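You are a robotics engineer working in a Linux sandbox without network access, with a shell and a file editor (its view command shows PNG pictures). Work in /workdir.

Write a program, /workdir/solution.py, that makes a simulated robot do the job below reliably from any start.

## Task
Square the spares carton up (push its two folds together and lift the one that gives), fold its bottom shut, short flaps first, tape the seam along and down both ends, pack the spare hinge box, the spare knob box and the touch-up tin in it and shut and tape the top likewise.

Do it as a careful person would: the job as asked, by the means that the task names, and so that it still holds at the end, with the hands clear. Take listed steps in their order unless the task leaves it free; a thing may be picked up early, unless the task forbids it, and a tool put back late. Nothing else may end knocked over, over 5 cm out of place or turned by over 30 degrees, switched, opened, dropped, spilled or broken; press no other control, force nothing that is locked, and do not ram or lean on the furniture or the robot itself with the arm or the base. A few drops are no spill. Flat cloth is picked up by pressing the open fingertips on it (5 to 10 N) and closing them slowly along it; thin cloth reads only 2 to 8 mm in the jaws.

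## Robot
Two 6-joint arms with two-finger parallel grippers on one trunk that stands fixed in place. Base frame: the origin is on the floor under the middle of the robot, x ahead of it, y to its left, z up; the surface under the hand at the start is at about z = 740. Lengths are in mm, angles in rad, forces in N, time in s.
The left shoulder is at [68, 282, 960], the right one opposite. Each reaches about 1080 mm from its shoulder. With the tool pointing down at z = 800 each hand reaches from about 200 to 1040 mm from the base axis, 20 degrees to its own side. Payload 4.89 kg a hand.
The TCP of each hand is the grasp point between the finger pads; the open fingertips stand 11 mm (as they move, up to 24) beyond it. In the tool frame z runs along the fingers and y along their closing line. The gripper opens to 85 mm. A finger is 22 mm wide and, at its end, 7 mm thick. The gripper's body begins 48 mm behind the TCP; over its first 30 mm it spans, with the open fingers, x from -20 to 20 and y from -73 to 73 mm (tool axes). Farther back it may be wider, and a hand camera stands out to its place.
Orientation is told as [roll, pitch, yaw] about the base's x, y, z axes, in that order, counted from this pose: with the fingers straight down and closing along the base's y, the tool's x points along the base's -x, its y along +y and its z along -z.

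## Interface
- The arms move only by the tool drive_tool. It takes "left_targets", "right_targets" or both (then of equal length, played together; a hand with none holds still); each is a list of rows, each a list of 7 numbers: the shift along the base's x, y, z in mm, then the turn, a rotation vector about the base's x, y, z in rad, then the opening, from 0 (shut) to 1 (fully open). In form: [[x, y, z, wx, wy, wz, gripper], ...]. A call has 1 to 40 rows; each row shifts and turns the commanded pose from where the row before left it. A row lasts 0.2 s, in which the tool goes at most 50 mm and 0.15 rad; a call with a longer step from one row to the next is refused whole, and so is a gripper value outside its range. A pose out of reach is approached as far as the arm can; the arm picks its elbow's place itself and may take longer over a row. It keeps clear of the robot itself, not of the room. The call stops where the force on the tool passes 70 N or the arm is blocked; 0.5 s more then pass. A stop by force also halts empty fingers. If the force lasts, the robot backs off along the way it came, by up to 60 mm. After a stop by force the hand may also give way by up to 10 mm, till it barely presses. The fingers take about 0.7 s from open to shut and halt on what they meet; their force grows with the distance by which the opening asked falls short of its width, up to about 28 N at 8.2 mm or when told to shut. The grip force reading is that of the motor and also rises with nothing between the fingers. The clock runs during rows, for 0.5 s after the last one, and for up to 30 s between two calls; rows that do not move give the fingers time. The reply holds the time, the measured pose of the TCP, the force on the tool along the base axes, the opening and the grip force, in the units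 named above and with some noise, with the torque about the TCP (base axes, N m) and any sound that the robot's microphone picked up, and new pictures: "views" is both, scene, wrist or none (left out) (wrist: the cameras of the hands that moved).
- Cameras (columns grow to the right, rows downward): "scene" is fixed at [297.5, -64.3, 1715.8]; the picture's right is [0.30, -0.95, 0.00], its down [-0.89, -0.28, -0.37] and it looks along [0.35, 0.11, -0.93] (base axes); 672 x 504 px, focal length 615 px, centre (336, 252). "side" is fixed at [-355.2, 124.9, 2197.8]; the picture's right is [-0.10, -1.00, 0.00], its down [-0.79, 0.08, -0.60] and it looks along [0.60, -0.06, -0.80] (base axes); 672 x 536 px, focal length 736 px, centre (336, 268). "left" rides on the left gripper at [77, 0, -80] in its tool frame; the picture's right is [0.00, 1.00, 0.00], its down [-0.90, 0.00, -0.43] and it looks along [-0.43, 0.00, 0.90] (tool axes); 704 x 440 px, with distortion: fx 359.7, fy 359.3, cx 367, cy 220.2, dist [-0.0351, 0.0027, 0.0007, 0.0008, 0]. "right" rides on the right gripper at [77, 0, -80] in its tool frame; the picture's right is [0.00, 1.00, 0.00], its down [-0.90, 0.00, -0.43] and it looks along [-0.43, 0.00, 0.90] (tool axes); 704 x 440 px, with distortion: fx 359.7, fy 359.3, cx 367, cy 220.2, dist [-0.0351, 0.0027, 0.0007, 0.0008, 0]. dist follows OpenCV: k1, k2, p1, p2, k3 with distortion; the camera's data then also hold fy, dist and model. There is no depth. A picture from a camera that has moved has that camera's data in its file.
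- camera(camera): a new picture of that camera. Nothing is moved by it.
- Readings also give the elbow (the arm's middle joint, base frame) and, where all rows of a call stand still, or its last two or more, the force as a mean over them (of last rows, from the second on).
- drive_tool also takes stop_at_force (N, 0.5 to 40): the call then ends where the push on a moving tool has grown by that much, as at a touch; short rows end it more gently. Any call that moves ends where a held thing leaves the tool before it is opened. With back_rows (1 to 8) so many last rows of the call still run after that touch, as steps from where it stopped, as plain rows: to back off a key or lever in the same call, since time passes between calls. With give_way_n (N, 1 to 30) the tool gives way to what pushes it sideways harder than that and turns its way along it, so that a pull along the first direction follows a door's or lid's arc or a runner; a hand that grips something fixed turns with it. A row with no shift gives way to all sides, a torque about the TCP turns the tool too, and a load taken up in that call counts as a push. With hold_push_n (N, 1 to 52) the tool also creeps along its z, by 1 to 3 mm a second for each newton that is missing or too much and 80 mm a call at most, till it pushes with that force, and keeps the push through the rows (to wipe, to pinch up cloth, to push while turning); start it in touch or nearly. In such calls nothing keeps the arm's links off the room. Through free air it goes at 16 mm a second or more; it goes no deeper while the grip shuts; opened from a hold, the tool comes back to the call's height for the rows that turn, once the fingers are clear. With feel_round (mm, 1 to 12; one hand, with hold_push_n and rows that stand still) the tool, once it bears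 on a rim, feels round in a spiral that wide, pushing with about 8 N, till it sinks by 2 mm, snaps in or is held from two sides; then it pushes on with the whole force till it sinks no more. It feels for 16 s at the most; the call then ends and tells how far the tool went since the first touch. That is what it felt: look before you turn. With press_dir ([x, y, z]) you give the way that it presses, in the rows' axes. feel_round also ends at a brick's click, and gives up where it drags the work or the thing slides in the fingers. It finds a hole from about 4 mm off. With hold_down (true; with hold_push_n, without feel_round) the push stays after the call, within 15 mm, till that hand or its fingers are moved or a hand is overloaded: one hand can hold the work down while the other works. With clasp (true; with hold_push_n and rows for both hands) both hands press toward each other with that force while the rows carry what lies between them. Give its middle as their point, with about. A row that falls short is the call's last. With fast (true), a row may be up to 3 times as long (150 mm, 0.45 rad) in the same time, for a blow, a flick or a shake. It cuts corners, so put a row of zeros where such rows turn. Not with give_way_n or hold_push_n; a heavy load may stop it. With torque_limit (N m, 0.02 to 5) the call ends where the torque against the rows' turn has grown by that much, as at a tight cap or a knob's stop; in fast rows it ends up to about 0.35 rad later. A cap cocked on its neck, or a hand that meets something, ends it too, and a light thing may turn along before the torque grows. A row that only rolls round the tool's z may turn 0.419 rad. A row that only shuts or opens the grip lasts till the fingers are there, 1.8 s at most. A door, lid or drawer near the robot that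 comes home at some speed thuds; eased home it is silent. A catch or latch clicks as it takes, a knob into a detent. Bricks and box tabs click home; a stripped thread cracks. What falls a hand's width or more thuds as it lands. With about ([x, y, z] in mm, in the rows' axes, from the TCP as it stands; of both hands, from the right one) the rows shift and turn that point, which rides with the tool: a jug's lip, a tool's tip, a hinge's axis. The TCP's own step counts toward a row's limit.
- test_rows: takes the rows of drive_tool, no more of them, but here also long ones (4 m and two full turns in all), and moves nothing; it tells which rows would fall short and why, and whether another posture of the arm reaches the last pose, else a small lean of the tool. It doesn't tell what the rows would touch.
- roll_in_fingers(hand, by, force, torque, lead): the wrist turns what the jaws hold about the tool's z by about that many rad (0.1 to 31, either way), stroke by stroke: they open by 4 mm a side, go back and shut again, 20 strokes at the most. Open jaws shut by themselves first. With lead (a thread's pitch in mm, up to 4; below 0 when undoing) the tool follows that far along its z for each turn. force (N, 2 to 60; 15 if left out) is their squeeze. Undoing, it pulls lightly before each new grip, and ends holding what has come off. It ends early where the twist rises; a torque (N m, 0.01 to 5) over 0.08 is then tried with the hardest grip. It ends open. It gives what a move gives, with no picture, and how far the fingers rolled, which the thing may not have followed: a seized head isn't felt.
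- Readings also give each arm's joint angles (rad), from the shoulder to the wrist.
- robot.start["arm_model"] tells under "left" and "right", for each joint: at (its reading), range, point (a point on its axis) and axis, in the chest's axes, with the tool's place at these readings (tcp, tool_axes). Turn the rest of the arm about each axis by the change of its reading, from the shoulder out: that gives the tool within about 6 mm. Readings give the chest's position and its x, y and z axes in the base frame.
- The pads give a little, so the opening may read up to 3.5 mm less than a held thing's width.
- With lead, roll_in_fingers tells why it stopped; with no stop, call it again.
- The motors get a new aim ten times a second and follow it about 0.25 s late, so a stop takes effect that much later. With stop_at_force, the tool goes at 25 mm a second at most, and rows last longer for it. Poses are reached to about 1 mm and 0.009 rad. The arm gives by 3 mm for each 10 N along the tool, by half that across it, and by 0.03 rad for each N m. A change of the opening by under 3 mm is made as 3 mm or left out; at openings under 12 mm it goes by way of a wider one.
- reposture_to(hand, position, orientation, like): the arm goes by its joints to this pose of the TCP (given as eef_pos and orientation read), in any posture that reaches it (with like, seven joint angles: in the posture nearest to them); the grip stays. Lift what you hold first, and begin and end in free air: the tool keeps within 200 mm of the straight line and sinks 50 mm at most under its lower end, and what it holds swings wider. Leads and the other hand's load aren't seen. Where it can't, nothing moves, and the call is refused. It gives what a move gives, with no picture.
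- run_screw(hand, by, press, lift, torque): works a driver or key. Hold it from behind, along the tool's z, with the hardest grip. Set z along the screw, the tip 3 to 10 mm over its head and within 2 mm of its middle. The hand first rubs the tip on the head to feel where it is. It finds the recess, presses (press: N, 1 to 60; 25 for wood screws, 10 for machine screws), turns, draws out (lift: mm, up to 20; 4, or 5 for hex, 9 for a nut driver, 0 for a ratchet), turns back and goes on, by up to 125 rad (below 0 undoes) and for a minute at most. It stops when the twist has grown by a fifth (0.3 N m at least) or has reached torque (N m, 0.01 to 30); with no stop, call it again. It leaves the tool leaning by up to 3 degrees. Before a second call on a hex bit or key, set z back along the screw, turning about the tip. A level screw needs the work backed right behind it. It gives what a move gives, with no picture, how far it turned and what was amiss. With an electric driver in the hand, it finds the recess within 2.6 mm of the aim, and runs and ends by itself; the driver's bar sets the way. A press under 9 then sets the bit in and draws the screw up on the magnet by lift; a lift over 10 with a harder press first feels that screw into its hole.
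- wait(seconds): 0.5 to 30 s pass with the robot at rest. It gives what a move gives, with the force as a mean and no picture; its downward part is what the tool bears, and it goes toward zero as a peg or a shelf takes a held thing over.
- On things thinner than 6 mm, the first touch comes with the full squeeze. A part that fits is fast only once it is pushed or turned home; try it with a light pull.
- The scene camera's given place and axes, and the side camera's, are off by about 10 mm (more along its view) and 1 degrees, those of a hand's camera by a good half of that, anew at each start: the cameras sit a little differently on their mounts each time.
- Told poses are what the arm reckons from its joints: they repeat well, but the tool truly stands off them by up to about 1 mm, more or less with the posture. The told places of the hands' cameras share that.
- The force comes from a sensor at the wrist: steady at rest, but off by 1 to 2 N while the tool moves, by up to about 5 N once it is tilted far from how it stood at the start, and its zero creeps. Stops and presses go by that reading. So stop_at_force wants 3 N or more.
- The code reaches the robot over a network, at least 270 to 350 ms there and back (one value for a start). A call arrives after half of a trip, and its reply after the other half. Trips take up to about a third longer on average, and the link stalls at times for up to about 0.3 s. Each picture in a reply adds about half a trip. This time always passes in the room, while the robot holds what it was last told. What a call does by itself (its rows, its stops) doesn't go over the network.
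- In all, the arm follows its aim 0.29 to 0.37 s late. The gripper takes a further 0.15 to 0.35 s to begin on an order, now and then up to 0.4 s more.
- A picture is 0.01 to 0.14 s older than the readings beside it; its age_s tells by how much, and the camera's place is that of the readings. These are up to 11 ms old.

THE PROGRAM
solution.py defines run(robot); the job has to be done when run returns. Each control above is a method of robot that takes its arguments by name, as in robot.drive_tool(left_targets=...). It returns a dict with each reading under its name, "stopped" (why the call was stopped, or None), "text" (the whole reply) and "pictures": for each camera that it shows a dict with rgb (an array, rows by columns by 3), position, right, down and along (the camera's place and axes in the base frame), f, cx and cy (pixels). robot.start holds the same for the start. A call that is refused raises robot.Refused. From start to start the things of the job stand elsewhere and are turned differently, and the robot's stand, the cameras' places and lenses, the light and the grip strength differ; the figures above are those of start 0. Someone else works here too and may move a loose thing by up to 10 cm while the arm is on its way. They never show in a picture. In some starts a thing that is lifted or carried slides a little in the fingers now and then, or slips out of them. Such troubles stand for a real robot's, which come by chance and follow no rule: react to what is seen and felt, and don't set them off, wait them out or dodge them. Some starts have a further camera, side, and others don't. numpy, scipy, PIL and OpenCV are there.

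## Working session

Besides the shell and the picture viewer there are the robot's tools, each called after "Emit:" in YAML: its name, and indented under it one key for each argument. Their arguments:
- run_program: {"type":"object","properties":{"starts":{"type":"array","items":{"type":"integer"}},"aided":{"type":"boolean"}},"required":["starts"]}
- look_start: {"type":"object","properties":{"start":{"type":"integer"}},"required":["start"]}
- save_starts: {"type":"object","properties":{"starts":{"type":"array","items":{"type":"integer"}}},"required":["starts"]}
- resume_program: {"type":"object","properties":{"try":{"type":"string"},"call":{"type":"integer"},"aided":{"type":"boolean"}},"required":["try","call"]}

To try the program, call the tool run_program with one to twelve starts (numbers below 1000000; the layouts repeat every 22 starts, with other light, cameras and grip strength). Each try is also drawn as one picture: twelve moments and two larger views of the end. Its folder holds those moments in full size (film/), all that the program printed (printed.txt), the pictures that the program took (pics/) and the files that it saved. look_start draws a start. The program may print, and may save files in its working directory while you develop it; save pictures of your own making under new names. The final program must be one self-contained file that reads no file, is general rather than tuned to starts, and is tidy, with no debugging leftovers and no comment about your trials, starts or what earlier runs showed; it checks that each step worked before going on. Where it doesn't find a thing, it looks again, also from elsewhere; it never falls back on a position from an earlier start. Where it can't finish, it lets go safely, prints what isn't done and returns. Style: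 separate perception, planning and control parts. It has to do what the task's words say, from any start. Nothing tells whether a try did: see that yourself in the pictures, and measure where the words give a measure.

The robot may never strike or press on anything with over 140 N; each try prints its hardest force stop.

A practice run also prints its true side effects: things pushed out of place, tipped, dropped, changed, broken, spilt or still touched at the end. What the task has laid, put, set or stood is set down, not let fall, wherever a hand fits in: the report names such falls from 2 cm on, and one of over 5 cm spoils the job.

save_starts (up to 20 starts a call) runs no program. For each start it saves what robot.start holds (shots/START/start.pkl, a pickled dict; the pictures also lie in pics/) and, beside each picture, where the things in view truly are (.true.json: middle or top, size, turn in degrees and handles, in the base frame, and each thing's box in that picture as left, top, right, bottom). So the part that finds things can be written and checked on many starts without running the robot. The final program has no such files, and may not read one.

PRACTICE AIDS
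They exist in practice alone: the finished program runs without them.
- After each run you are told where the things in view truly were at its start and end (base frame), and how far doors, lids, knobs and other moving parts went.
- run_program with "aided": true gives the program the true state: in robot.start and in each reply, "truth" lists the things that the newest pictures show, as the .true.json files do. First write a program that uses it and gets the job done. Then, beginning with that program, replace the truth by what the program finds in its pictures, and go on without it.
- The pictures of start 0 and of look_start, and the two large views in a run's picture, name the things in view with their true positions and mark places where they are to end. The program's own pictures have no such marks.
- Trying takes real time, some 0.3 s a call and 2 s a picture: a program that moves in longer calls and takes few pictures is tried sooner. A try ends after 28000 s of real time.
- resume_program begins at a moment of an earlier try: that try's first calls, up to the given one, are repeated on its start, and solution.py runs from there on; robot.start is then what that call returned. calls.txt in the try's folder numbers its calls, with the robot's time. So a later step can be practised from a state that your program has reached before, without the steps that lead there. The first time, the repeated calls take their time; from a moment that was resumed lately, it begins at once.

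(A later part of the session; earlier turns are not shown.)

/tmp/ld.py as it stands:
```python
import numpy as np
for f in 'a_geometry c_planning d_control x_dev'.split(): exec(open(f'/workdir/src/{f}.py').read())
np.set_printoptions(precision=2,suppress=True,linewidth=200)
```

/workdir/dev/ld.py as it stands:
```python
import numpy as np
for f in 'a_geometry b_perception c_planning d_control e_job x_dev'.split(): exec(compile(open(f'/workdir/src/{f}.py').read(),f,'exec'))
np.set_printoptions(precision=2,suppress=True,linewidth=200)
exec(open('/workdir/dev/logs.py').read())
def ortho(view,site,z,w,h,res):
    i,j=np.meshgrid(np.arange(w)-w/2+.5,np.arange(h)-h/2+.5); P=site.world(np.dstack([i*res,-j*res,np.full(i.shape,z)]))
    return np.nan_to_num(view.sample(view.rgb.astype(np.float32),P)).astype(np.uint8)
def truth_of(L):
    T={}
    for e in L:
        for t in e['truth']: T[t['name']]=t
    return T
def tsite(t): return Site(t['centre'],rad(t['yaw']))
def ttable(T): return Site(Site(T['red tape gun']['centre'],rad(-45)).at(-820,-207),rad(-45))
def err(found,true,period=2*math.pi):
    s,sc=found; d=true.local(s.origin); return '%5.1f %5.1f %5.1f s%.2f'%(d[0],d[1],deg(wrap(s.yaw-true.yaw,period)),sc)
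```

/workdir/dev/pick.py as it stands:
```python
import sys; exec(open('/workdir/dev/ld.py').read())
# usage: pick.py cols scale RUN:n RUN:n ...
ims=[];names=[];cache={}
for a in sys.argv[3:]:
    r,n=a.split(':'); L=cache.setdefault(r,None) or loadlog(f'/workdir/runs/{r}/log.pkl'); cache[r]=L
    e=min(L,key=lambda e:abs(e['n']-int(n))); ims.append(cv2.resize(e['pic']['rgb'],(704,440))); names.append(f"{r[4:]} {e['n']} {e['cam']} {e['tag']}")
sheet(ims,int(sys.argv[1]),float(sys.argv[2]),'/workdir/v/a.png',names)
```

Emit:
run_program:
  starts: [176,177,178,185,187,188,189,190,193,195]
  aided: true

```text
start 176: the program ran to its end; ended at 1298 s after 480 calls; force stops 0; side effects: none; picture: runs/050_start176/film.png
truly, at the start (base frame, mm): spares carton middle [661.0, -25.0, 742.0], turned -45.0 degrees; spare hinge box middle [373.0, 82.0, 760.0], turned -129.0 degrees; spares carton inside top [630.0, -56.0, 828.0], turned -45.0 degrees; spare knob box middle [511.0, 282.0, 760.0], turned -81.0 degrees; touch-up tin middle [511.0, 137.0, 761.0], turned 68.0 degrees; spares carton left bottom flap middle [573.0, -64.0, 749.0], turned to 0.0 degrees (shut 90.0, open 0.0); spares carton front bottom flap middle [595.0, -91.0, 742.0], turned to 0.0 degrees (shut 90.0, open 0.0); spares carton left wall middle [636.0, 0.0, 749.0], turned to 2.0 degrees (shut 90.0, open 0.0); spares carton back bottom flap middle [715.0, -211.0, 752.0], turned to 0.0 degrees (shut 90.0, open 0.0); spares carton back wall middle [781.0, -145.0, 752.0], turned to 178.0 degrees (shut 90.0, open 0.0); spares carton left top flap middle [700.0, 64.0, 749.0], turned to 0.0 degrees (shut 90.0, open 0.0); spares carton front top flap middle [727.0,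 42.0, 742.0], turned to 0.0 degrees (shut 90.0, open 0.0); spares carton back top flap middle [848.0, -79.0, 752.0], turned to 0.0 degrees (shut 90.0, open 0.0)
truly, at the end (base frame, mm): spares carton middle [656.0, 19.0, 792.0], turned -38.0 degrees; spare hinge box middle [585.0, -76.0, 763.0], turned -129.0 degrees; spares carton inside top [602.0, -49.0, 748.0], turned -38.0 degrees; spare knob box middle [585.0, -75.0, 803.0], turned 51.0 degrees; touch-up tin middle [639.0, -11.0, 764.0], turned 134.0 degrees
truly, parts that move: spares carton left bottom flap turns from 90 (shut) to 0 (open) degrees: 0 at the start, 0 to 163.6 on the way, 89.7 at the end; spares carton front bottom flap turns from 90 (shut) to 0 (open) degrees: 0 at the start, 0 to 90.3 on the way, 90 at the end; spares carton left wall turns from 90 (shut) to 0 (open) degrees: 2 at the start, 2 to 128 on the way, 88 at the end; spares carton back bottom flap turns from 90 (shut) to 0 (open) degrees: 0 at the start, 0 to 90.3 on the way, 90 at the end; spares carton back wall turns from 90 (shut) to 0 (open) degrees: 178 at the start, 52 to 178 on the way, 92 at the end; spares carton left top flap turns from 90 (shut) to 0 (open) degrees: 0 at the start, 0 to 163.9 on the way, 93.7 at the end; spares carton front top flap turns from 90 (shut) to 0 (open) degrees: 0 at the start, 0 to 90.4 on the way, 90.4 at the end; spares carton back top flap turns from 90 (shut) to 0 (open) degrees: 0 at the start, -0.1 to 90.4 on the way, 90.3 at the end
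Trouble in the step 'fold its top shut': a short flap was not under its hand. #357
DONE
calls 480 real 1865

start 177: the program ran to its end; ended at 1345 s after 482 calls; force stops 0; side effects: none; picture: runs/050_start177/film.png
truly, at the start (base frame, mm): spares carton middle [646.0, -179.0, 742.0], turned -53.0 degrees; spare hinge box middle [403.0, -35.0, 760.0], turned 111.0 degrees; spares carton inside top [610.0, -206.0, 828.0], turned -53.0 degrees; spare knob box middle [539.0, 54.0, 760.0], turned -95.0 degrees; touch-up tin middle [512.0, 180.0, 761.0], turned -64.0 degrees; spares carton back bottom flap middle [671.0, -371.0, 752.0], turned to 0.0 degrees (shut 90.0, open 0.0); spares carton front bottom flap middle [570.0, -235.0, 742.0], turned to 0.0 degrees (shut 90.0, open 0.0); spares carton left bottom flap middle [552.0, -204.0, 749.0], turned to 0.0 degrees (shut 90.0, open 0.0); spares carton back wall middle [747.0, -316.0, 752.0], turned to 178.0 degrees (shut 90.0, open 0.0); spares carton left wall middle [625.0, -151.0, 749.0], turned to 2.0 degrees (shut 90.0, open 0.0); spares carton left top flap middle [697.0, -97.0, 749.0], turned to 0.0 degrees (shut 90.0, open 0.0); spares carton back top flap middle [822.0, -260.0, 752.0], turned to 0.0 degrees (shut 90.0, open 0.0); spares carton front top flap middle [721.0, -123.0, 742.0], turned to 0.0 degrees (shut 90.0, open 0.0); carton leaflet middle [881.0, -20.0, 873.0], turned -51.0 degrees
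truly, at the end (base frame, mm): spares carton middle [621.0, -86.0, 792.0], turned -50.0 degrees; spare hinge box middle [533.0, -164.0, 763.0], turned 41.0 degrees; spares carton inside top [554.0, -141.0, 748.0], turned -50.0 degrees; spare knob box middle [533.0, -163.0, 803.0], turned -140.0 degrees; touch-up tin middle [597.0, -111.0, 764.0], turned -8.0 degrees; right bar cabinet top drawer middle [427.0, 713.0, 767.0], slid to 0.0 (shut 0.0, open 460.0)
truly, parts that move: spares carton back bottom flap turns from 90 (shut) to 0 (open) degrees: 0 at the start, 0 to 90.3 on the way, 90 at the end; spares carton front bottom flap turns from 90 (shut) to 0 (open) degrees: 0 at the start, 0 to 90.3 on the way, 90 at the end; spares carton left bottom flap turns from 90 (shut) to 0 (open) degrees: 0 at the start, 0 to 162.5 on the way, 89.7 at the end; spares carton back wall turns from 90 (shut) to 0 (open) degrees: 178 at the start, 51.6 to 178 on the way, 91 at the end; spares carton left wall turns from 90 (shut) to 0 (open) degrees: 2 at the start, 2 to 128.4 on the way, 89 at the end; spares carton left top flap turns from 90 (shut) to 0 (open) degrees: 0 at the start, 0 to 160.3 on the way, 90 at the end; spares carton back top flap turns from 90 (shut) to 0 (open) degrees: 0 at the start, 0 to 90.3 on the way, 90.2 at the end; spares carton front top flap turns from 90 (shut) to 0 (open) degrees: 0 at the start, 0 to 90.3 on the way, 90.3 at the end
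DONE
calls 482 real 1880

start 178: the program ran to its end; ended at 1344 s after 489 calls; force stops 0; side effects: none; picture: runs/050_start178/film.png
truly, at the start (base frame, mm): spares carton middle [687.0, -130.0, 742.0], turned -31.0 degrees; spare hinge box middle [523.0, -9.0, 760.0], turned -38.0 degrees; spares carton inside top [664.0, -168.0, 828.0], turned -31.0 degrees; spare knob box middle [616.0, 71.0, 760.0], turned 77.0 degrees; touch-up tin middle [519.0, 134.0, 761.0], turned -81.0 degrees; spares carton left bottom flap middle [611.0, -189.0, 749.0], turned to 0.0 degrees (shut 90.0, open 0.0); spares carton front bottom flap middle [639.0, -210.0, 742.0], turned to 0.0 degrees (shut 90.0, open 0.0); spares carton back bottom flap middle [784.0, -299.0, 752.0], turned to 0.0 degrees (shut 90.0, open 0.0); spares carton left wall middle [657.0, -112.0, 749.0], turned to 2.0 degrees (shut 90.0, open 0.0); spares carton right bottom flap middle [816.0, -313.0, 745.0], turned to -0.0 degrees (shut 90.0, open 0.0); spares carton back wall middle [832.0, -218.0, 752.0], turned to 178.0 degrees (shut 90.0, open 0.0); spares carton left top flap middle [704.0, -35.0, 749.0], turned to 0.0 degrees (shut 90.0, open 0.0); spares carton right wall middle [863.0, -237.0, 745.0], turned to 2.0 degrees (shut 90.0, open 0.0); spares carton front top flap middle [736.0, -50.0, 742.0], turned to 0.0 degrees (shut 90.0, open 0.0)
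truly, at the end (base frame, mm): spares carton middle [649.0, -41.0, 792.0], turned -37.0 degrees; spare hinge box middle [577.0, -133.0, 763.0], turned -127.0 degrees; spares carton inside top [597.0, -110.0, 748.0], turned -37.0 degrees; spare knob box middle [577.0, -132.0, 803.0], turned 53.0 degrees; touch-up tin middle [628.0, -67.0, 764.0], turned -46.0 degrees
truly, parts that move: spares carton left bottom flap turns from 90 (shut) to 0 (open) degrees: 0 at the start, 0 to 163.5 on the way, 89.7 at the end; spares carton front bottom flap turns from 90 (shut) to 0 (open) degrees: 0 at the start, 0 to 90.5 on the way, 90 at the end; spares carton back bottom flap turns from 90 (shut) to 0 (open) degrees: 0 at the start, 0 to 90.5 on the way, 90 at the end; spares carton left wall turns from 90 (shut) to 0 (open) degrees: 2 at the start, 2 to 128 on the way, 89.2 at the end; spares carton right bottom flap turns from 90 (shut) to 0 (open) degrees: -0 at the start, -0 to 165.9 on the way, 91.3 at the end; spares carton back wall turns from 90 (shut) to 0 (open) degrees: 178 at the start, 52 to 178 on the way, 90.8 at the end; spares carton left top flap turns from 90 (shut) to 0 (open) degrees: 0 at the start, 0 to 165.4 on the way, 90 at the end; spares carton right wall turns from 90 (shut) to 0 (open) degrees: 2 at the start, 2 to 128 on the way, 89.2 at the end
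Trouble in the step 'fold its bottom shut': a short flap was not under its hand. #139
DONE
calls 489 real 1910

start 185: the program ran to its end; ended at 1460 s after 529 calls; force stops 0; side effects: none; picture: runs/050_start185/film.png
truly, at the start (base frame, mm): spares carton middle [716.0, -197.0, 742.0], turned -33.0 degrees; spare hinge box middle [441.0, -56.0, 760.0], turned -58.0 degrees; spares carton inside top [692.0, -234.0, 828.0], turned -33.0 degrees; spare knob box middle [584.0, 102.0, 760.0], turned -138.0 degrees; touch-up tin middle [586.0, -25.0, 761.0], turned 19.0 degrees; spares carton left bottom flap middle [638.0, -253.0, 749.0], turned to 0.0 degrees (shut 90.0, open 0.0); spares carton front bottom flap middle [665.0, -276.0, 742.0], turned to 0.0 degrees (shut 90.0, open 0.0); spares carton left wall middle [687.0, -178.0, 749.0], turned to 2.0 degrees (shut 90.0, open 0.0); spares carton back bottom flap middle [807.0, -369.0, 752.0], turned to 0.0 degrees (shut 90.0, open 0.0); spares carton left top flap middle [736.0, -103.0, 749.0], turned to 0.0 degrees (shut 90.0, open 0.0); spares carton back wall middle [858.0, -290.0, 752.0], turned to 178.0 degrees (shut 90.0, open 0.0); spares carton front top flap middle [768.0, -119.0, 742.0], turned to 0.0 degrees (shut 90.0, open 0.0)
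truly, at the end (base frame, mm): spares carton middle [640.0, -35.0, 792.0], turned -38.0 degrees; spare hinge box middle [565.0, -130.0, 763.0], turned -128.0 degrees; spares carton inside top [587.0, -103.0, 748.0], turned -38.0 degrees; spare knob box middle [567.0, -128.0, 803.0], turned -128.0 degrees; touch-up tin middle [617.0, -62.0, 764.0], turned 80.0 degrees; right bar cabinet top drawer middle [533.0, 678.0, 767.0], slid to 0.0 (shut 0.0, open 460.0)
truly, parts that move: spares carton left bottom flap turns from 90 (shut) to 0 (open) degrees: 0 at the start, 0 to 163.8 on the way, 89.7 at the end; spares carton front bottom flap turns from 90 (shut) to 0 (open) degrees: 0 at the start, 0 to 90.3 on the way, 90 at the end; spares carton left wall turns from 90 (shut) to 0 (open) degrees: 2 at the start, 2 to 127.4 on the way, 88.6 at the end; spares carton back bottom flap turns from 90 (shut) to 0 (open) degrees: 0 at the start, 0 to 90.3 on the way, 90 at the end; spares carton left top flap turns from 90 (shut) to 0 (open) degrees: 0 at the start, 0 to 165.8 on the way, 90.2 at the end; spares carton back wall turns from 90 (shut) to 0 (open) degrees: 178 at the start, 52.6 to 178 on the way, 91.4 at the end; spares carton front top flap turns from 90 (shut) to 0 (open) degrees: 0 at the start, 0 to 90.3 on the way, 90.3 at the end; right bar cabinet top drawer slides from 0 (shut) to 460 (open) mm: 0 at the start, 0 to 0 on the way, 0 at the end
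Trouble in the step 'pack the spare hinge box': a held thing left the fingers. #302
Trouble in the step 'pack the touch-up tin': a held thing left the fingers. #381
DONE
calls 529 real 1945

start 187: the program ran to its end; ended at 1389 s after 502 calls; force stops 0; side effects: none; picture: runs/050_start187/film.png
truly, at the start (base frame, mm): spares carton middle [661.0, -95.0, 742.0], turned -45.0 degrees; spare hinge box middle [368.0, -16.0, 760.0], turned 152.0 degrees; spares carton inside top [630.0, -127.0, 828.0], turned -45.0 degrees; spare knob box middle [409.0, 112.0, 760.0], turned 24.0 degrees; touch-up tin middle [564.0, 195.0, 761.0], turned 140.0 degrees; spares carton back bottom flap middle [715.0, -282.0, 752.0], turned to 0.0 degrees (shut 90.0, open 0.0); spares carton back wall middle [781.0, -216.0, 752.0], turned to 178.0 degrees (shut 90.0, open 0.0); spares carton front bottom flap middle [595.0, -162.0, 742.0], turned to 0.0 degrees (shut 90.0, open 0.0); spares carton back top flap middle [848.0, -149.0, 752.0], turned to 0.0 degrees (shut 90.0, open 0.0); spares carton left bottom flap middle [573.0, -134.0, 749.0], turned to 0.0 degrees (shut 90.0, open 0.0); spares carton left wall middle [636.0, -71.0, 749.0], turned to 2.0 degrees (shut 90.0, open 0.0); spares carton front top flap middle [727.0, -29.0, 742.0], turned to 0.0 degrees (shut 90.0, open 0.0); spares carton left top flap middle [700.0, -7.0, 749.0], turned to 0.0 degrees (shut 90.0, open 0.0); red tape gun middle [976.0, -397.0, 769.0], turned 55.0 degrees; carton leaflet middle [925.0, 49.0, 873.0], turned -45.0 degrees
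truly, at the end (base frame, mm): spares carton middle [643.0, -38.0, 792.0], turned -38.0 degrees; spare hinge box middle [570.0, -131.0, 763.0], turned 52.0 degrees; spares carton inside top [590.0, -106.0, 748.0], turned -38.0 degrees; spare knob box middle [571.0, -131.0, 803.0], turned -128.0 degrees; touch-up tin middle [620.0, -66.0, 764.0], turned 178.0 degrees
truly, parts that move: spares carton back bottom flap turns from 90 (shut) to 0 (open) degrees: 0 at the start, 0 to 90.3 on the way, 90 at the end; spares carton back wall turns from 90 (shut) to 0 (open) degrees: 178 at the start, 51.3 to 178 on the way, 90.2 at the end; spares carton front bottom flap turns from 90 (shut) to 0 (open) degrees: 0 at the start, 0 to 90.3 on the way, 90 at the end; spares carton back top flap turns from 90 (shut) to 0 (open) degrees: 0 at the start, 0 to 90.3 on the way, 90.2 at the end; spares carton left bottom flap turns from 90 (shut) to 0 (open) degrees: 0 at the start, 0 to 163.4 on the way, 89.7 at the end; spares carton left wall turns from 90 (shut) to 0 (open) degrees: 2 at the start, 2 to 128.7 on the way, 89.8 at the end; spares carton front top flap turns from 90 (shut) to 0 (open) degrees: 0 at the start, 0 to 90.3 on the way, 90.3 at the end; spares carton left top flap turns from 90 (shut) to 0 (open) degrees: 0 at the start, 0 to 163.2 on the way, 90 at the end
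Trouble in the step 'clear the working space': a held thing left the fingers. #57
DONE
calls 502 real 1922

start 188: the program ran to its end; ended at 1274 s after 485 calls; force stops 0; side effects: none; picture: runs/050_start188/film.png
truly, at the start (base frame, mm): spares carton middle [755.0, -87.0, 742.0], turned -56.0 degrees; spare hinge box middle [656.0, 209.0, 760.0], turned 153.0 degrees; spares carton inside top [718.0, -113.0, 828.0], turned -56.0 degrees; spare knob box middle [605.0, 52.0, 760.0], turned 60.0 degrees; touch-up tin middle [750.0, 133.0, 761.0], turned -92.0 degrees; spares carton back bottom flap middle [773.0, -281.0, 752.0], turned to 0.0 degrees (shut 90.0, open 0.0); spares carton right bottom flap middle [796.0, -308.0, 745.0], turned to -0.0 degrees (shut 90.0, open 0.0); spares carton back wall middle [851.0, -228.0, 752.0], turned to 178.0 degrees (shut 90.0, open 0.0); spares carton right wall middle [870.0, -257.0, 745.0], turned to 2.0 degrees (shut 90.0, open 0.0); spares carton front bottom flap middle [677.0, -140.0, 742.0], turned to 0.0 degrees (shut 90.0, open 0.0); spares carton left bottom flap middle [661.0, -109.0, 749.0], turned to 0.0 degrees (shut 90.0, open 0.0); spares carton back top flap middle [928.0, -175.0, 752.0], turned to 0.0 degrees (shut 90.0, open 0.0); spares carton right top flap middle [945.0, -207.0, 745.0], turned to -0.0 degrees (shut 90.0, open 0.0); spares carton left wall middle [735.0, -58.0, 749.0], turned to 2.0 degrees (shut 90.0, open 0.0); spares carton front top flap middle [833.0, -35.0, 742.0], turned to 0.0 degrees (shut 90.0, open 0.0); spares carton left top flap middle [810.0, -8.0, 749.0], turned to 0.0 degrees (shut 90.0, open 0.0)
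truly, at the end (base frame, mm): spares carton middle [668.0, 78.0, 792.0], turned -37.0 degrees; spare hinge box middle [595.0, -19.0, 763.0], turned 54.0 degrees; spares carton inside top [616.0, 8.0, 748.0], turned -37.0 degrees; spare knob box middle [592.0, -20.0, 803.0], turned 54.0 degrees; touch-up tin middle [644.0, 51.0, 764.0], turned -53.0 degrees
truly, parts that move: spares carton back bottom flap turns from 90 (shut) to 0 (open) degrees: 0 at the start, 0 to 90.3 on the way, 90 at the end; spares carton right bottom flap turns from 90 (shut) to 0 (open) degrees: -0 at the start, -0 to 167.4 on the way, 89.7 at the end; spares carton back wall turns from 90 (shut) to 0 (open) degrees: 178 at the start, 51.9 to 178 on the way, 90.7 at the end; spares carton right wall turns from 90 (shut) to 0 (open) degrees: 2 at the start, 2 to 128.1 on the way, 89.3 at the end; spares carton front bottom flap turns from 90 (shut) to 0 (open) degrees: 0 at the start, 0 to 90.3 on the way, 90 at the end; spares carton left bottom flap turns from 90 (shut) to 0 (open) degrees: 0 at the start, 0 to 161.7 on the way, 89.7 at the end; spares carton back top flap turns from 90 (shut) to 0 (open) degrees: 0 at the start, 0 to 90.3 on the way, 90.2 at the end; spares carton right top flap turns from 90 (shut) to 0 (open) degrees: -0 at the start, -0 to 160.5 on the way, 90 at the end
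DONE
calls 485 real 1858

start 189: the program ran to its end; ended at 1978 s after 686 calls; force stops 0; side effects: none; picture: runs/050_start189/film.png
truly, at the start (base frame, mm): spares carton middle [732.0, -95.0, 742.0], turned -45.0 degrees; spare hinge box middle [470.0, -30.0, 760.0], turned 130.0 degrees; spares carton inside top [700.0, -127.0, 828.0], turned -45.0 degrees; spare knob box middle [610.0, 214.0, 760.0], turned -135.0 degrees; touch-up tin middle [599.0, 45.0, 761.0], turned -177.0 degrees; spares carton left bottom flap middle [643.0, -134.0, 749.0], turned to 0.0 degrees (shut 90.0, open 0.0); spares carton front bottom flap middle [666.0, -162.0, 742.0], turned to 0.0 degrees (shut 90.0, open 0.0); spares carton left wall middle [707.0, -71.0, 749.0], turned to 2.0 degrees (shut 90.0, open 0.0); spares carton back bottom flap middle [786.0, -282.0, 752.0], turned to 0.0 degrees (shut 90.0, open 0.0); spares carton back wall middle [852.0, -216.0, 752.0], turned to 178.0 degrees (shut 90.0, open 0.0); spares carton left top flap middle [771.0, -7.0, 749.0], turned to 0.0 degrees (shut 90.0, open 0.0); spares carton front top flap middle [798.0, -29.0, 742.0], turned to 0.0 degrees (shut 90.0, open 0.0); spares carton back top flap middle [918.0, -149.0, 752.0], turned to 0.0 degrees (shut 90.0, open 0.0)
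truly, at the end (base frame, mm): spares carton middle [651.0, 23.0, 792.0], turned -36.0 degrees; spare hinge box middle [579.0, -75.0, 763.0], turned 55.0 degrees; spares carton inside top [600.0, -48.0, 748.0], turned -36.0 degrees; spare knob box middle [580.0, -73.0, 803.0], turned 54.0 degrees; touch-up tin middle [628.0, -5.0, 764.0], turned -107.0 degrees; carton leaflet middle [1001.0, 55.0, 873.0], turned -43.0 degrees; spares carton right top flap middle [664.0, -95.0, 841.0], turned to 87.9 degrees (shut 90.0, open 0.0); spares carton front top flap middle [631.0, -5.0, 869.0], turned to 53.4 degrees (shut 90.0, open 0.0); spares carton right wall middle [699.0, -120.0, 792.0], turned to 89.5 degrees (shut 90.0, open 0.0); spares carton back top flap middle [571.0, -91.0, 869.0], turned to 53.4 degrees (shut 90.0, open 0.0); red tape gun middle [1133.0, -220.0, 767.0], turned -32.0 degrees
truly, parts that move: spares carton left bottom flap turns from 90 (shut) to 0 (open) degrees: 0 at the start, 0 to 162.3 on the way, 89.7 at the end; spares carton front bottom flap turns from 90 (shut) to 0 (open) degrees: 0 at the start, 0 to 90.3 on the way, 90 at the end; spares carton left wall turns from 90 (shut) to 0 (open) degrees: 2 at the start, 2 to 128.5 on the way, 89.5 at the end; spares carton back bottom flap turns from 90 (shut) to 0 (open) degrees: 0 at the start, 0 to 90.3 on the way, 90 at the end; spares carton back wall turns from 90 (shut) to 0 (open) degrees: 178 at the start, 51.5 to 178 on the way, 90.5 at the end; spares carton left top flap turns from 90 (shut) to 0 (open) degrees: 0 at the start, 0 to 165.6 on the way, 90 at the end; spares carton front top flap turns from 90 (shut) to 0 (open) degrees: 0 at the start, 0 to 90.3 on the way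, 53.4 at the end; spares carton back top flap turns from 90 (shut) to 0 (open) degrees: 0 at the start, 0 to 90.3 on the way, 53.4 at the end
Trouble in the step 'clear the working space': the touch-up tin is not between the fingers. #57
Trouble in the step 'tape its top': a held thing left the fingers. #429
Trouble in the step 'tape its top': a fallen thing is not under the fingers. #524
Trouble in the step 'tape its top': a fallen thing is not under the fingers. #540
Trouble in the step 'tape its top': a fallen thing is not under the fingers. #556
Trouble in the step 'tape its top': a fallen thing is not under the fingers. #572
Trouble in the step 'tape its top': the tape gun lies where the hand cannot take it. #686
GAVE UP at 14 tape its top
calls 686 real 2499

start 190: the program ran to its end; ended at 495 s after 170 calls; force stops 0; side effects: none; picture: runs/050_start190/film.png
truly, at the start (base frame, mm): spares carton middle [691.0, -179.0, 742.0], turned -33.0 degrees; spare hinge box middle [509.0, 17.0, 760.0], turned -177.0 degrees; spares carton inside top [667.0, -217.0, 828.0], turned -33.0 degrees; spare knob box middle [567.0, 205.0, 760.0], turned 119.0 degrees; touch-up tin middle [642.0, 76.0, 761.0], turned 158.0 degrees; spares carton left bottom flap middle [612.0, -235.0, 749.0], turned to 0.0 degrees (shut 90.0, open 0.0); spares carton front bottom flap middle [640.0, -258.0, 742.0], turned to 0.0 degrees (shut 90.0, open 0.0); spares carton left wall middle [661.0, -160.0, 749.0], turned to 2.0 degrees (shut 90.0, open 0.0); spares carton left top flap middle [710.0, -85.0, 749.0], turned to 0.0 degrees (shut 90.0, open 0.0); spares carton front top flap middle [742.0, -100.0, 742.0], turned to 0.0 degrees (shut 90.0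, open 0.0); spares carton back bottom flap middle [782.0, -350.0, 752.0], turned to 0.0 degrees (shut 90.0, open 0.0); spares carton back wall middle [833.0, -272.0, 752.0], turned to 178.0 degrees (shut 90.0, open 0.0); spares carton right bottom flap middle [814.0, -366.0, 745.0], turned to -0.0 degrees (shut 90.0, open 0.0); spares carton right wall middle [863.0, -291.0, 745.0], turned to 2.0 degrees (shut 90.0, open 0.0); spares carton back top flap middle [884.0, -193.0, 752.0], turned to 0.0 degrees (shut 90.0, open 0.0); spares carton right top flap middle [912.0, -215.0, 745.0], turned to -0.0 degrees (shut 90.0, open 0.0)
truly, at the end (base frame, mm): spares carton middle [691.0, -179.0, 742.0], turned -33.0 degrees; spare hinge box middle [454.0, -21.0, 760.0], turned -178.0 degrees; spares carton inside top [667.0, -217.0, 828.0], turned -33.0 degrees; spare knob box middle [760.0, 346.0, 760.0], turned 135.0 degrees; touch-up tin middle [826.0, 409.0, 761.0], turned 145.0 degrees; spares carton left wall middle [661.0, -160.0, 749.0], turned to 2.0 degrees (shut 90.0, open 0.0); spares carton left bottom flap middle [612.0, -235.0, 749.0], turned to 0.0 degrees (shut 90.0, open 0.0); spares carton left top flap middle [710.0, -85.0, 749.0], turned to 0.0 degrees (shut 90.0, open 0.0); spares carton front bottom flap middle [640.0, -258.0, 742.0], turned to 0.0 degrees (shut 90.0, open 0.0)
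truly, parts that move: spares carton left bottom flap turns from 90 (shut) to 0 (open) degrees: 0 at the start, 0 to 0 on the way, 0 at the end; spares carton front bottom flap turns from 90 (shut) to 0 (open) degrees: 0 at the start, 0 to 0 on the way, 0 at the end; spares carton left wall turns from 90 (shut) to 0 (open) degrees: 2 at the start, 2 to 2 on the way, 2 at the end; spares carton left top flap turns from 90 (shut) to 0 (open) degrees: 0 at the start, 0 to 0 on the way, 0 at the end; spares carton front top flap turns from 90 (shut) to 0 (open) degrees: 0 at the start, 0 to 0 on the way, 0 at the end; spares carton back bottom flap turns from 90 (shut) to 0 (open) degrees: 0 at the start, 0 to 0 on the way, 0 at the end; spares carton back wall turns from 90 (shut) to 0 (open) degrees: 178 at the start, 178 to 178 on the way, 178 at the end; spares carton right bottom flap turns from 90 (shut) to 0 (open) degrees: -0 at the start, -0 to -0 on the way, -0 at the end
Trouble in the step 'clear the working space': a held thing left the fingers. #45
Trouble in the step 'clear the working space': a held thing left the fingers. #70
Trouble in the step 'clear the working space': no free place for the spare hinge box. #97
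Trouble in letting go: no free place for the spare hinge box. #97
Trouble in the step 'clear the working space': no free place for the spare hinge box. #114
Trouble in letting go: no free place for the spare hinge box. #114
Trouble in the step 'clear the working space': no free place for the spare hinge box. #131
Trouble in letting go: no free place for the spare hinge box. #131
Trouble in the step 'clear the working space': no free place for the spare hinge box. #150
Trouble in letting go: no free place for the spare hinge box. #150
Trouble in the step 'clear the working space': no free place for the spare hinge box. #167
Trouble in letting go: no free place for the spare hinge box. #167
GAVE UP at 3 clear the working space
calls 170 real 687

start 193: the program ran to its end; ended at 1490 s after 540 calls; force stops 0; side effects: none; picture: runs/050_start193/film.png
truly, at the start (base frame, mm): spares carton middle [767.0, -131.0, 742.0], turned -45.0 degrees; spare hinge box middle [539.0, -69.0, 760.0], turned 27.0 degrees; spares carton inside top [736.0, -162.0, 828.0], turned -45.0 degrees; spare knob box middle [619.0, 11.0, 760.0], turned 145.0 degrees; touch-up tin middle [629.0, 192.0, 761.0], turned -15.0 degrees; spares carton front bottom flap middle [701.0, -197.0, 742.0], turned to 0.0 degrees (shut 90.0, open 0.0); spares carton back bottom flap middle [821.0, -317.0, 752.0], turned to 0.0 degrees (shut 90.0, open 0.0); spares carton left bottom flap middle [679.0, -170.0, 749.0], turned to 0.0 degrees (shut 90.0, open 0.0); spares carton right bottom flap middle [849.0, -339.0, 745.0], turned to -0.0 degrees (shut 90.0, open 0.0); spares carton back wall middle [887.0, -251.0, 752.0], turned to 178.0 degrees (shut 90.0, open 0.0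); spares carton left wall middle [742.0, -106.0, 749.0], turned to 2.0 degrees (shut 90.0, open 0.0); spares carton right wall middle [912.0, -276.0, 745.0], turned to 2.0 degrees (shut 90.0, open 0.0); spares carton left top flap middle [806.0, -42.0, 749.0], turned to 0.0 degrees (shut 90.0, open 0.0); spares carton front top flap middle [834.0, -64.0, 742.0], turned to 0.0 degrees (shut 90.0, open 0.0); spares carton back top flap middle [954.0, -185.0, 752.0], turned to 0.0 degrees (shut 90.0, open 0.0)
truly, at the end (base frame, mm): spares carton middle [631.0, 45.0, 792.0], turned -37.0 degrees; spare hinge box middle [559.0, -48.0, 763.0], turned -126.0 degrees; spares carton inside top [578.0, -24.0, 748.0], turned -37.0 degrees; spare knob box middle [559.0, -48.0, 803.0], turned -126.0 degrees; touch-up tin middle [607.0, 17.0, 764.0], turned 25.0 degrees
truly, parts that move: spares carton front bottom flap turns from 90 (shut) to 0 (open) degrees: 0 at the start, 0 to 90.3 on the way, 90 at the end; spares carton back bottom flap turns from 90 (shut) to 0 (open) degrees: 0 at the start, 0 to 90.3 on the way, 90 at the end; spares carton left bottom flap turns from 90 (shut) to 0 (open) degrees: 0 at the start, 0 to 164.1 on the way, 89.7 at the end; spares carton right bottom flap turns from 90 (shut) to 0 (open) degrees: -0 at the start, -0 to 164.3 on the way, 89.7 at the end; spares carton back wall turns from 90 (shut) to 0 (open) degrees: 178 at the start, 52 to 178 on the way, 90.8 at the end; spares carton left wall turns from 90 (shut) to 0 (open) degrees: 2 at the start, 2 to 128 on the way, 89.2 at the end; spares carton right wall turns from 90 (shut) to 0 (open) degrees: 2 at the start, 2 to 128 on the way, 89.2 at the end; spares carton left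 top flap turns from 90 (shut) to 0 (open) degrees: 0 at the start, 0 to 165.3 on the way, 90 at the end
Trouble in the step 'tape its top': a held thing left the fingers. #401
DONE
calls 540 real 2007

start 195: the program ran to its end; ended at 1568 s after 566 calls; force stops 0; side effects: none; picture: runs/050_start195/film.png
truly, at the start (base frame, mm): spares carton middle [725.0, -196.0, 742.0], turned -31.0 degrees; spare hinge box middle [559.0, -52.0, 760.0], turned 135.0 degrees; spares carton inside top [703.0, -234.0, 828.0], turned -31.0 degrees; spare knob box middle [613.0, 51.0, 760.0], turned -45.0 degrees; touch-up tin middle [799.0, 3.0, 761.0], turned -61.0 degrees; spares carton left bottom flap middle [649.0, -255.0, 749.0], turned to 0.0 degrees (shut 90.0, open 0.0); spares carton front bottom flap middle [677.0, -277.0, 742.0], turned to 0.0 degrees (shut 90.0, open 0.0); spares carton left top flap middle [741.0, -101.0, 749.0], turned to 0.0 degrees (shut 90.0, open 0.0); spares carton left wall middle [695.0, -178.0, 749.0], turned to 2.0 degrees (shut 90.0, open 0.0); spares carton back bottom flap middle [823.0, -364.0, 752.0], turned to 0.0 degrees (shut 90.0, open 0.0); spares carton front top flap middle [773.0, -116.0, 742.0], turned to 0.0 degrees (shut 90.0, open 0.0); spares carton right bottom flap middle [855.0, -378.0, 745.0], turned to -0.0 degrees (shut 90.0, open 0.0); spares carton back wall middle [871.0, -283.0, 752.0], turned to 178.0 degrees (shut 90.0, open 0.0); spares carton right wall middle [902.0, -301.0, 745.0], turned to 2.0 degrees (shut 90.0, open 0.0)
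truly, at the end (base frame, mm): spares carton middle [634.0, 42.0, 792.0], turned -37.0 degrees; spare hinge box middle [561.0, -55.0, 763.0], turned 54.0 degrees; spare knob box middle [560.0, -52.0, 803.0], turned -126.0 degrees; touch-up tin middle [609.0, 14.0, 764.0], turned -117.0 degrees
truly, parts that move: spares carton left bottom flap turns from 90 (shut) to 0 (open) degrees: 0 at the start, 0 to 161.5 on the way, 89.7 at the end; spares carton front bottom flap turns from 90 (shut) to 0 (open) degrees: 0 at the start, 0 to 90.3 on the way, 90 at the end; spares carton left top flap turns from 90 (shut) to 0 (open) degrees: 0 at the start, 0 to 166.2 on the way, 90.2 at the end; spares carton left wall turns from 90 (shut) to 0 (open) degrees: 2 at the start, 2 to 127.9 on the way, 89.2 at the end; spares carton back bottom flap turns from 90 (shut) to 0 (open) degrees: 0 at the start, 0 to 90.3 on the way, 90 at the end; spares carton front top flap turns from 90 (shut) to 0 (open) degrees: 0 at the start, 0 to 90.3 on the way, 90.3 at the end; spares carton right bottom flap turns from 90 (shut) to 0 (open) degrees: -0 at the start, -0 to 166.1 on the way, 89.7 at the end; spares carton back wall turns from 90 (shut) to 0 (open) degrees: 178 at the start, 52.1 to 178 on the way, 90.8 at the end
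Trouble in the step 'pack the touch-up tin': a held thing left the fingers. #366
Trouble in the step 'pack the touch-up tin': a held thing left the fingers. #388
Trouble in the step 'pack the touch-up tin': a held thing left the fingers. #409
DONE
calls 566 real 2102
```

```bash
cd /workdir; sed -n '1,60p' runs/050_start190/out.txt | cut -c1-200; echo; grep -v "    roll" runs/050_start189/out.txt | sed -n '/STEP 14/,$p' | cut -c1-200 | grep -v "  carton" | head -60; grep -h "  short #" runs/050*/out.txt runs/049*/out.txt | cut -c1-120 | head -0; grep -B3 -A8 "short flap was not" runs/050_start17[68]/out.txt | cut -c18-220
```

```text
STEP 0 look round #0 t0 real0
table [314.   38.8] -45.3 s0.55
table [316.9  36.7] -45.9 s0.46
table [319.4  35.6] -45.1 s0.45
leaflet [477.  490.9] s0.40 [ 0.6 -2.1] -0.3
  survey spare hinge box [508.9  17.4] -177 s0.88 err [ 0.1 -0.4] 0.4 z20 t0
  survey spare knob box [567.2 206. ] 119 s0.81 err [ 0.8 -0.6] 0.5 z20 t0
  survey touch-up tin [642.3  77.6] -45 s0.61 err [ 0.3 -1.6] 0.0 z21 t0
  survey tape gun [1046.5 -397.9] 55 s0.75 err [-1.  -0.1] 0.0 z29 t0
  survey carton [ 690.  -177.3] -33 s0.43 err [-1.8  0.9] -0.2 z2 t0
errors [ -3.2  -0.   -9.1  -2.6  -0.8 -11.3] [ 6.7  3.5 15.6  0.8 -6.9  0.8]
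table [319.4  35.6] -45.1 [819.9 210.4  29. ] A [602.1 -49.8] -72 B [602.1 -49.8] -37
STEP 1 clear the working space #36 t93 real302
  close spare knob box [566.2 206.1] 119 s0.87 err [1.4 0.1] 0.4 z20 t0
  grip #42 |l F[-0.3 -0.1  0.7] w51.2 |r F[0.2 0.2 0.3] w85.1 
    STOP #45 stopped in row 8 (left hand): the held thing left the tool; the commanded pose is now the measured one [715.8 318.7 822.7] [ 429.8 -519.9 1169.9] 47.7 85.1 t146
!! Trouble in the step 'clear the working space': a held thing left the fingers.
  inspect spare knob box #54 table [ 89.8 399.1  20. ] up [-0.0, 0.0, 1.0] yaw134 foot0 s0.49 err [-0.4  1.6  0. ] truetilt 0 yaw 135.0
  inspect spare knob box #62 table [ 90.9 398.9  20. ] up [0.0, -0.0, 1.0] yaw134 foot0 s0.45 err [0.3 0.6 0. ] truetilt 0 yaw 135.0
  close touch-up tin [642.3  76.4] -45 s0.76 err [-0.1 -0.5] 0.0 z21 t0
  grip #67 |l F[-0.3  1.   0.5] w51.5 |r F[0.1 0.6 0.2] w85.1 
    STOP #70 stopped in row 17 (left hand): the held thing left the tool; the commanded pose is now the measured one [870.7 457.6 874.2] [ 429.8 -519.9 1169.9] 46.4 85.1 t223
    HEARD #70 thud
!! Trouble in the step 'clear the working space': a held thing left the fingers.
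  inspect touch-up tin #79 table [ 92.  622.4  21. ] up [-0.0, 0.0, 1.0] yaw-13 foot0 s0.63 err [-0.6  0.6  0. ] truetilt 0 yaw 145.0
STEP 2 clear the working space #79 t250 real460
  close spare knob box [664.7 252.3] 134 s0.61 err [1.1 0.7] -0.8 z20 t0
  grip #84 |l F[-0.2 -0.1  0.1] w51.5 |r F[-0.2  0.6  0.1] w85.1 
  put True 0.5 #88 |l F[-0.2  0.1 -1.1] w51.5 |r F[0.1 0.3 0. ] w85.1 
  close spare knob box [758.7 346.5] 135 s0.62 err [1.3 0.6] -0.1 z20 t0
STEP 3 clear the working space #91 t280 real490
  close spare hinge box [507.8  16.6] -177 s0.89 err [1.2 0.3] 0.2 z20 t0
  grip #96 |l F[-1.5 -0.5  3.2] w53.1 |r F[-0.1  0.3  0.3] w85.1 
!! Trouble in the step 'clear the working space': no free place for the spare hinge box.
!! Trouble in letting go: no free place for the spare hinge box.
  inspect spare hinge box #108 table [145.7 122.   20. ] up [-0.0, -0.0, 1.0] yaw-177 foot0 s0.51 err [-0.3  1.5  0. ] truetilt 0 yaw -177.0
  close spare hinge box [507.7  17.6] -177 s0.88 err [ 1.2 -0.6] 0.4 z20 t0
  grip #113 |l F[-1.1 -0.1  2.2] w53.1 |r F[-0.   0.2  0.1] w85.1 
!! Trouble in the step 'clear the working space': no free place for the spare hinge box.
!! Trouble in letting go: no free place for the spare hinge box.
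  inspect spare hinge box #125 table [145.  122.3  20. ] up [0.0, -0.0, 1.0] yaw-177 foot0 s0.51 err [-0.6  1.2  0. ] truetilt 0 yaw -177.0
  close spare hinge box [507.7  18.1] -177 s0.88 err [ 1.2 -0.2] 0.1 z20 t0
  grip #130 |l F[-0.1  0.1  0.8] w53.1 |r F[-0.3  0.4  0. ] w85.1 
!! Trouble in the step 'clear the working space': no free place for the spare hinge box.
!! Trouble in letting go: no free place for the spare hinge box.
  inspect spare hinge box #142 table [144.4 122.5  20. ] up [-0.0, -0.0, 1.0] yaw-177 foot0 s0.51 err [-0.8  0.7  0. ] truetilt 0 yaw -177.0
  close spare hinge box [454.1 -21.4] -178 s0.59 err [ 0.9 -0.6] -0.7 z20 t0
  close spare hinge box [453.5 -21.8] -177 s0.88 err [ 1.5 -0.2] -0.4 z20 t0
  grip #149 |l F[-0.7  0.5  1.6] w53.1 |r F[-0.2  0.5  0. ] w85.1 
!! Trouble in the step 'clear the working space': no free place for the spare hinge box.
!! Trouble in letting go: no free place for the spare hinge box.
  inspect spare hinge box #161 table [134.7  55.9  20. ] up [0.0, 0.0, 1.0] yaw-178 foot0 s0.53 err [0.  0.6 0. ] truetilt 0 yaw -178.0
  close spare hinge box [453.1 -21.2] -178 s0.87 err [1.  0.2] 0.1 z20 t0
  grip #166 |l F[ 0.3  0.2 -0.1] w53.1 |r F[-0.4  0.3  0.2] w85.1 
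!! Trouble in the step 'clear the working space': no free place for the spare hinge box.
!! Trouble in letting go: no free place for the spare hinge box.

STEP 14 tape its top #413 t1152 real1591
  close tape gun [1046.5 -394. ] 55 s0.80 err [1.9 0.7] 0.3 z29 t0
  gun #418 |l F[ 0.5 -0.9  0.8] w85.2 |r F[-1.3 -0.5  0. ] w22.8 
  seam held -0.1 #426 |l F[ 2.   0.6 18.7] w69.1 |r F[-0.6 -0.1 -4.7] w22.8 
    in hand #428 (array([-5.,  2.]), np.float32(0.45)) [-1.7  0.7 -0.4] -0 [-0.22, 0.01, 0.0] 22.8
    STOP #429 stopped in row 35 (right hand): the held thing left the tool; the commanded pose is now the measured one [539.9  -4.5 865.6] [ 839.5 -222.8 1000.1] 68.4 0.0 t1211
    HEARD #429 thud, thud
!! Trouble in the step 'tape its top': a held thing left the fingers.
  inspect tape gun #442 table [759.9 187.   26.3] up [0.07, -0.02, -1.0] yaw-68 foot0 s0.22 err [-1.   1.9 -0.7] truetilt 176 yaw -69.0
  inspect tape gun #450 table [886.4 109.4 293.3] up [0.76, -0.54, 0.36] yaw-169 foot178 s0.00 err [  27.6 -147.3  266.3] truetilt 175 yaw -70.0
  inspect tape gun #458 table [761.4 201.4  28.4] up [0.06, -0.08, -1.0] yaw-70 foot0 s0.29 err [-3.8  0.1  0.4] truetilt 174 yaw -72.0
  inspect tape gun #466 table [609.9 292.7 109.6] up [0.74, -0.63, -0.23] yaw118 foot0 s0.13 err [-51.5 167.8  82.6] truetilt 176 yaw -73.0
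  inspect tape gun #474 table [824.8 280.4 229.4] up [-0.96, 0.29, -0.01] yaw-39 foot67 s0.00 err [ 87.9   4.2 202.4] truetilt 174 yaw -73.0
  rough tape gun #504 table [771.2 239.2  25.8] up [0.07, 0.02, -1.0] yaw-78 foot0 s0.38 err [-1.1 -3.1 -1.2] truetilt 176 yaw -77.0
  inspect tape gun #512 table [628.2 375.2  59.1] up [0.21, 0.97, 0.14] yaw103 foot0 s0.22 err [-26.2 183.2  32.1] truetilt 175 yaw -80.0
  inspect tape gun #520 table [645.2 399.2  35.1] up [0.08, 0.36, -0.93] yaw101 foot0 s0.49 err [ -2.2 184.2   8.1] truetilt 176 yaw -81.0
  no rescue; flat None
  drag tape gun [ -49.7 -120.1    0. ]
!! Trouble in the step 'tape its top': a fallen thing is not under the fingers.
  inspect tape gun #536 table [646.6 409.7  36.5] up [0.1, 0.42, -0.9] yaw103 foot0 s0.59 err [ -6.8 183.6   9.5] truetilt 176 yaw -78.0
  no rescue; flat None
  drag tape gun [ -49.7 -120.1    0. ]
!! Trouble in the step 'tape its top': a fallen thing is not under the fingers.
  inspect tape gun #552 table [636.2 409.2  37.6] up [0.11, 0.42, -0.9] yaw108 foot0 s0.52 err [-25.5 183.6   9.6] truetilt 174 yaw -73.0
  no rescue; flat None
  drag tape gun [ -49.7 -120.1    0. ]
!! Trouble in the step 'tape its top': a fallen thing is not under the fingers.
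  inspect tape gun #568 table [626.9 406.5  38.4] up [0.11, 0.4, -0.91] yaw114 foot0 s0.52 err [-42.  180.3  11.4] truetilt 175 yaw -68.0
  no rescue; flat None
  drag tape gun [ -49.7 -120.1    0. ]
!! Trouble in the step 'tape its top': a fallen thing is not under the fingers.
  inspect tape gun #584 table [624.9 405.8  28.7] up [0.09, 0.12, -0.99] yaw118 foot0 s0.51 err [-52.  172.2   1.7] truetilt 176 yaw -63.0
  no rescue; flat None
  drag tape gun [ -49.7 -120.1    0. ]
  pressed -23.7 #596 |l F[ 0.2 -0.4  0.1] w85.2 |r F[ 0.4 -0.8  4.3] w16.3 
  dragged 23.7 #597 |l F[ 0.4 -0.3  0.1] w85.2 |r F[ 0.5 -0.  -0.3] w16.8 
  inspect tape gun #607 table [778.4 330.8  26.2] up [0.08, -0.01, -1.0] yaw-47 foot0 s0.45 err [-1.3 -0.4 -0.8] truetilt 175 yaw -49.0
  inspect tape gun #615 table [592.1 370.9  43.1] up [0.09, 0.99, 0.14] yaw130 foot0 s0.08 err [-108.8  152.6   16.1] truetilt 176 yaw -50.0
  inspect tape gun #624 table [773.6 346.9  29.2] up [0.08, -0.01, -1.0] yaw-50 foot3 s0.46 err [-3.4 -0.6  2.2] truetilt 174 yaw -52.0
  inspect tape gun #632 table [596.1 410.5  35.6] up [0.1, 0.33, -0.94] yaw128 foot0 s0.47 err [-84.9 163.8   8.6] truetilt 176 yaw -52.0
  inspect tape gun #640 table [757.5 372.4  76.2] up [0.33, 0.94, -0.07] yaw-53 foot0 s0.37 err [-2.8 17.9 49.2] truetilt 174 yaw -50.0
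  rough tape gun #670 table [765.  378.   25.7] up [0.06, 0.01, -1.0] yaw-43 foot0 s0.39 err [ 0.5  0.5 -1.3] truetilt 176 yaw -43.0
  inspect tape gun #678 table [571.5 463.7  58.4] up [0.22, 0.65, 0.73] yaw98 foot0 s0.53 err [-80.7 183.9  30.4] truetilt 174 yaw -34.0
  inspect tape gun #686 table [582.8 464.3  56.1] up [0.33, -0.44, -0.84] yaw112 foot1 s0.38 err [-72.3 173.3  29.1] truetilt 176 yaw -32.0
  no rescue; flat None
  drag tape gun None
!! Trouble in the step 'tape its top': the tape gun lies where the hand cannot take it.
/out.txt-  carton UPRIGHT_OPEN #352 [-0.2 -0. ] 0.0 s0.63 true [-4.5 87.  52. ] y1.0 t90 bbf=90 fbf=90 lbf=90 lw=88 rbf=90
/out.txt-  short #355 |l F[3.7 1.6 1.2] w51.3 |r F[-2.  -0.3  1.4] w50.8 
/out.txt-  short off #357 |l F[0.3 0.5 0.3] w51.3 |r F[-0.6 -0.6  0. ] w50.8 
/out.txt:!! Trouble in the step 'fold its top shut': a short flap was not under its hand.
/out.txt-  carton UPRIGHT_OPEN #362 [ 0.3 -0.2] -0.7 s0.60 true [-4.4 86.9 52. ] y0.7 t90 bbf=90 fbf=90 lbf=90 ltf=89 lw=88 rbf=90 rtf=89
/out.txt-  short #365 |l F[2.5 1.2 2.8] w51.3 |r F[-1.6  0.4  1.8] w50.8 
/out.txt-  short off #367 |l F[0.5 0.2 0.2] w51.3 |r F[-0.3 -1.1  0.1] w50.8 
/out.txt-  long #370 |l F[-1.   3.5  5.6] w85.3 |r F[ 2.3 -2.5  6. ] w85.3 
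/out.txt-  long off #372 |l F[-0.2  0.3  0.4] w85.3 |r F[0.7 0.3 0.8] w84.8 
/out.txt-  carton UPRIGHT_FOLDED #375 [-0.1  0. ] 0.0 s0.71 true [-3.5 87.5 52. ] y0.6 t90 bbf=90 btf=43 fbf=90 ftf=43 lbf=90 ltf=94 lw=88 rbf=90 rtf=94
/out.txt-STEP 14 tape its top #375 t1037 real1472
/out.txt-  close tape gun [ 977.7 -328.4] 55 s0.82 err [ 0.1 -0.8] 0.2 z29 t0

/out.txt-  carton UPTURNED_OPEN #134 [ 1.  -3.6] -0.3 s0.72 true [ -3.1 -86.1 136. ] y0.2 t90 lw=89
/out.txt-  short #137 |l F[ 2.9 -0.   0.3] w51.1 |r F[-3.4 -0.4  0.6] w51.1 
/out.txt-  short off #139 |l F[ 2.2  0.4 -0.1] w51.1 |r F[ 0.5  0.8 -0.6] w51.1 
/out.txt:!! Trouble in the step 'fold its bottom shut': a short flap was not under its hand.
/out.txt-  carton UPTURNED_OPEN #144 [-0.6  0.3] 0.1 s0.62 true [ -0.4 -86.  136. ] y0.1 t90 lbf=89 lw=90 rbf=90
/out.txt-  short #147 |l F[2.7 1.4 1.7] w51.1 |r F[-3.7 -0.6  0.9] w51.1 
/out.txt-  short off #149 |l F[ 1.6  0.7 -0.4] w51.1 |r F[-0.4  1.1 -0.4] w51.1 
/out.txt-  long #152 |l F[1.3 4.7 4.6] w85.7 |r F[-0.8 -2.4  4.9] w85.2 
/out.txt-  long off #154 |l F[ 0.7  1.  -0.5] w85.2 |r F[-0.9  0.9 -0.2] w85.2 
/out.txt-  carton UPTURNED_FOLDED #157 [-1.4 -0.1] 0.2 s0.79 true [ -1.  -87.2 136. ] y-0.1 t90 bbf=44 fbf=44 lbf=94 lw=89 rbf=95
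/out.txt-STEP 7 tape its bottom #157 t463 real787
/out.txt-  close tape gun [1012.  -431.2] 55 s0.81 err [2.  0.2] 0.0 z29 t0
```

```bash
cd /workdir && python3 dev/pick.py 4 0.55 $(for n in 436 438 440 442 444 446 448 450 460 462 464 466 506 508 510 512; do echo 050_start189:$n; done)
```

```text
(no output)
```

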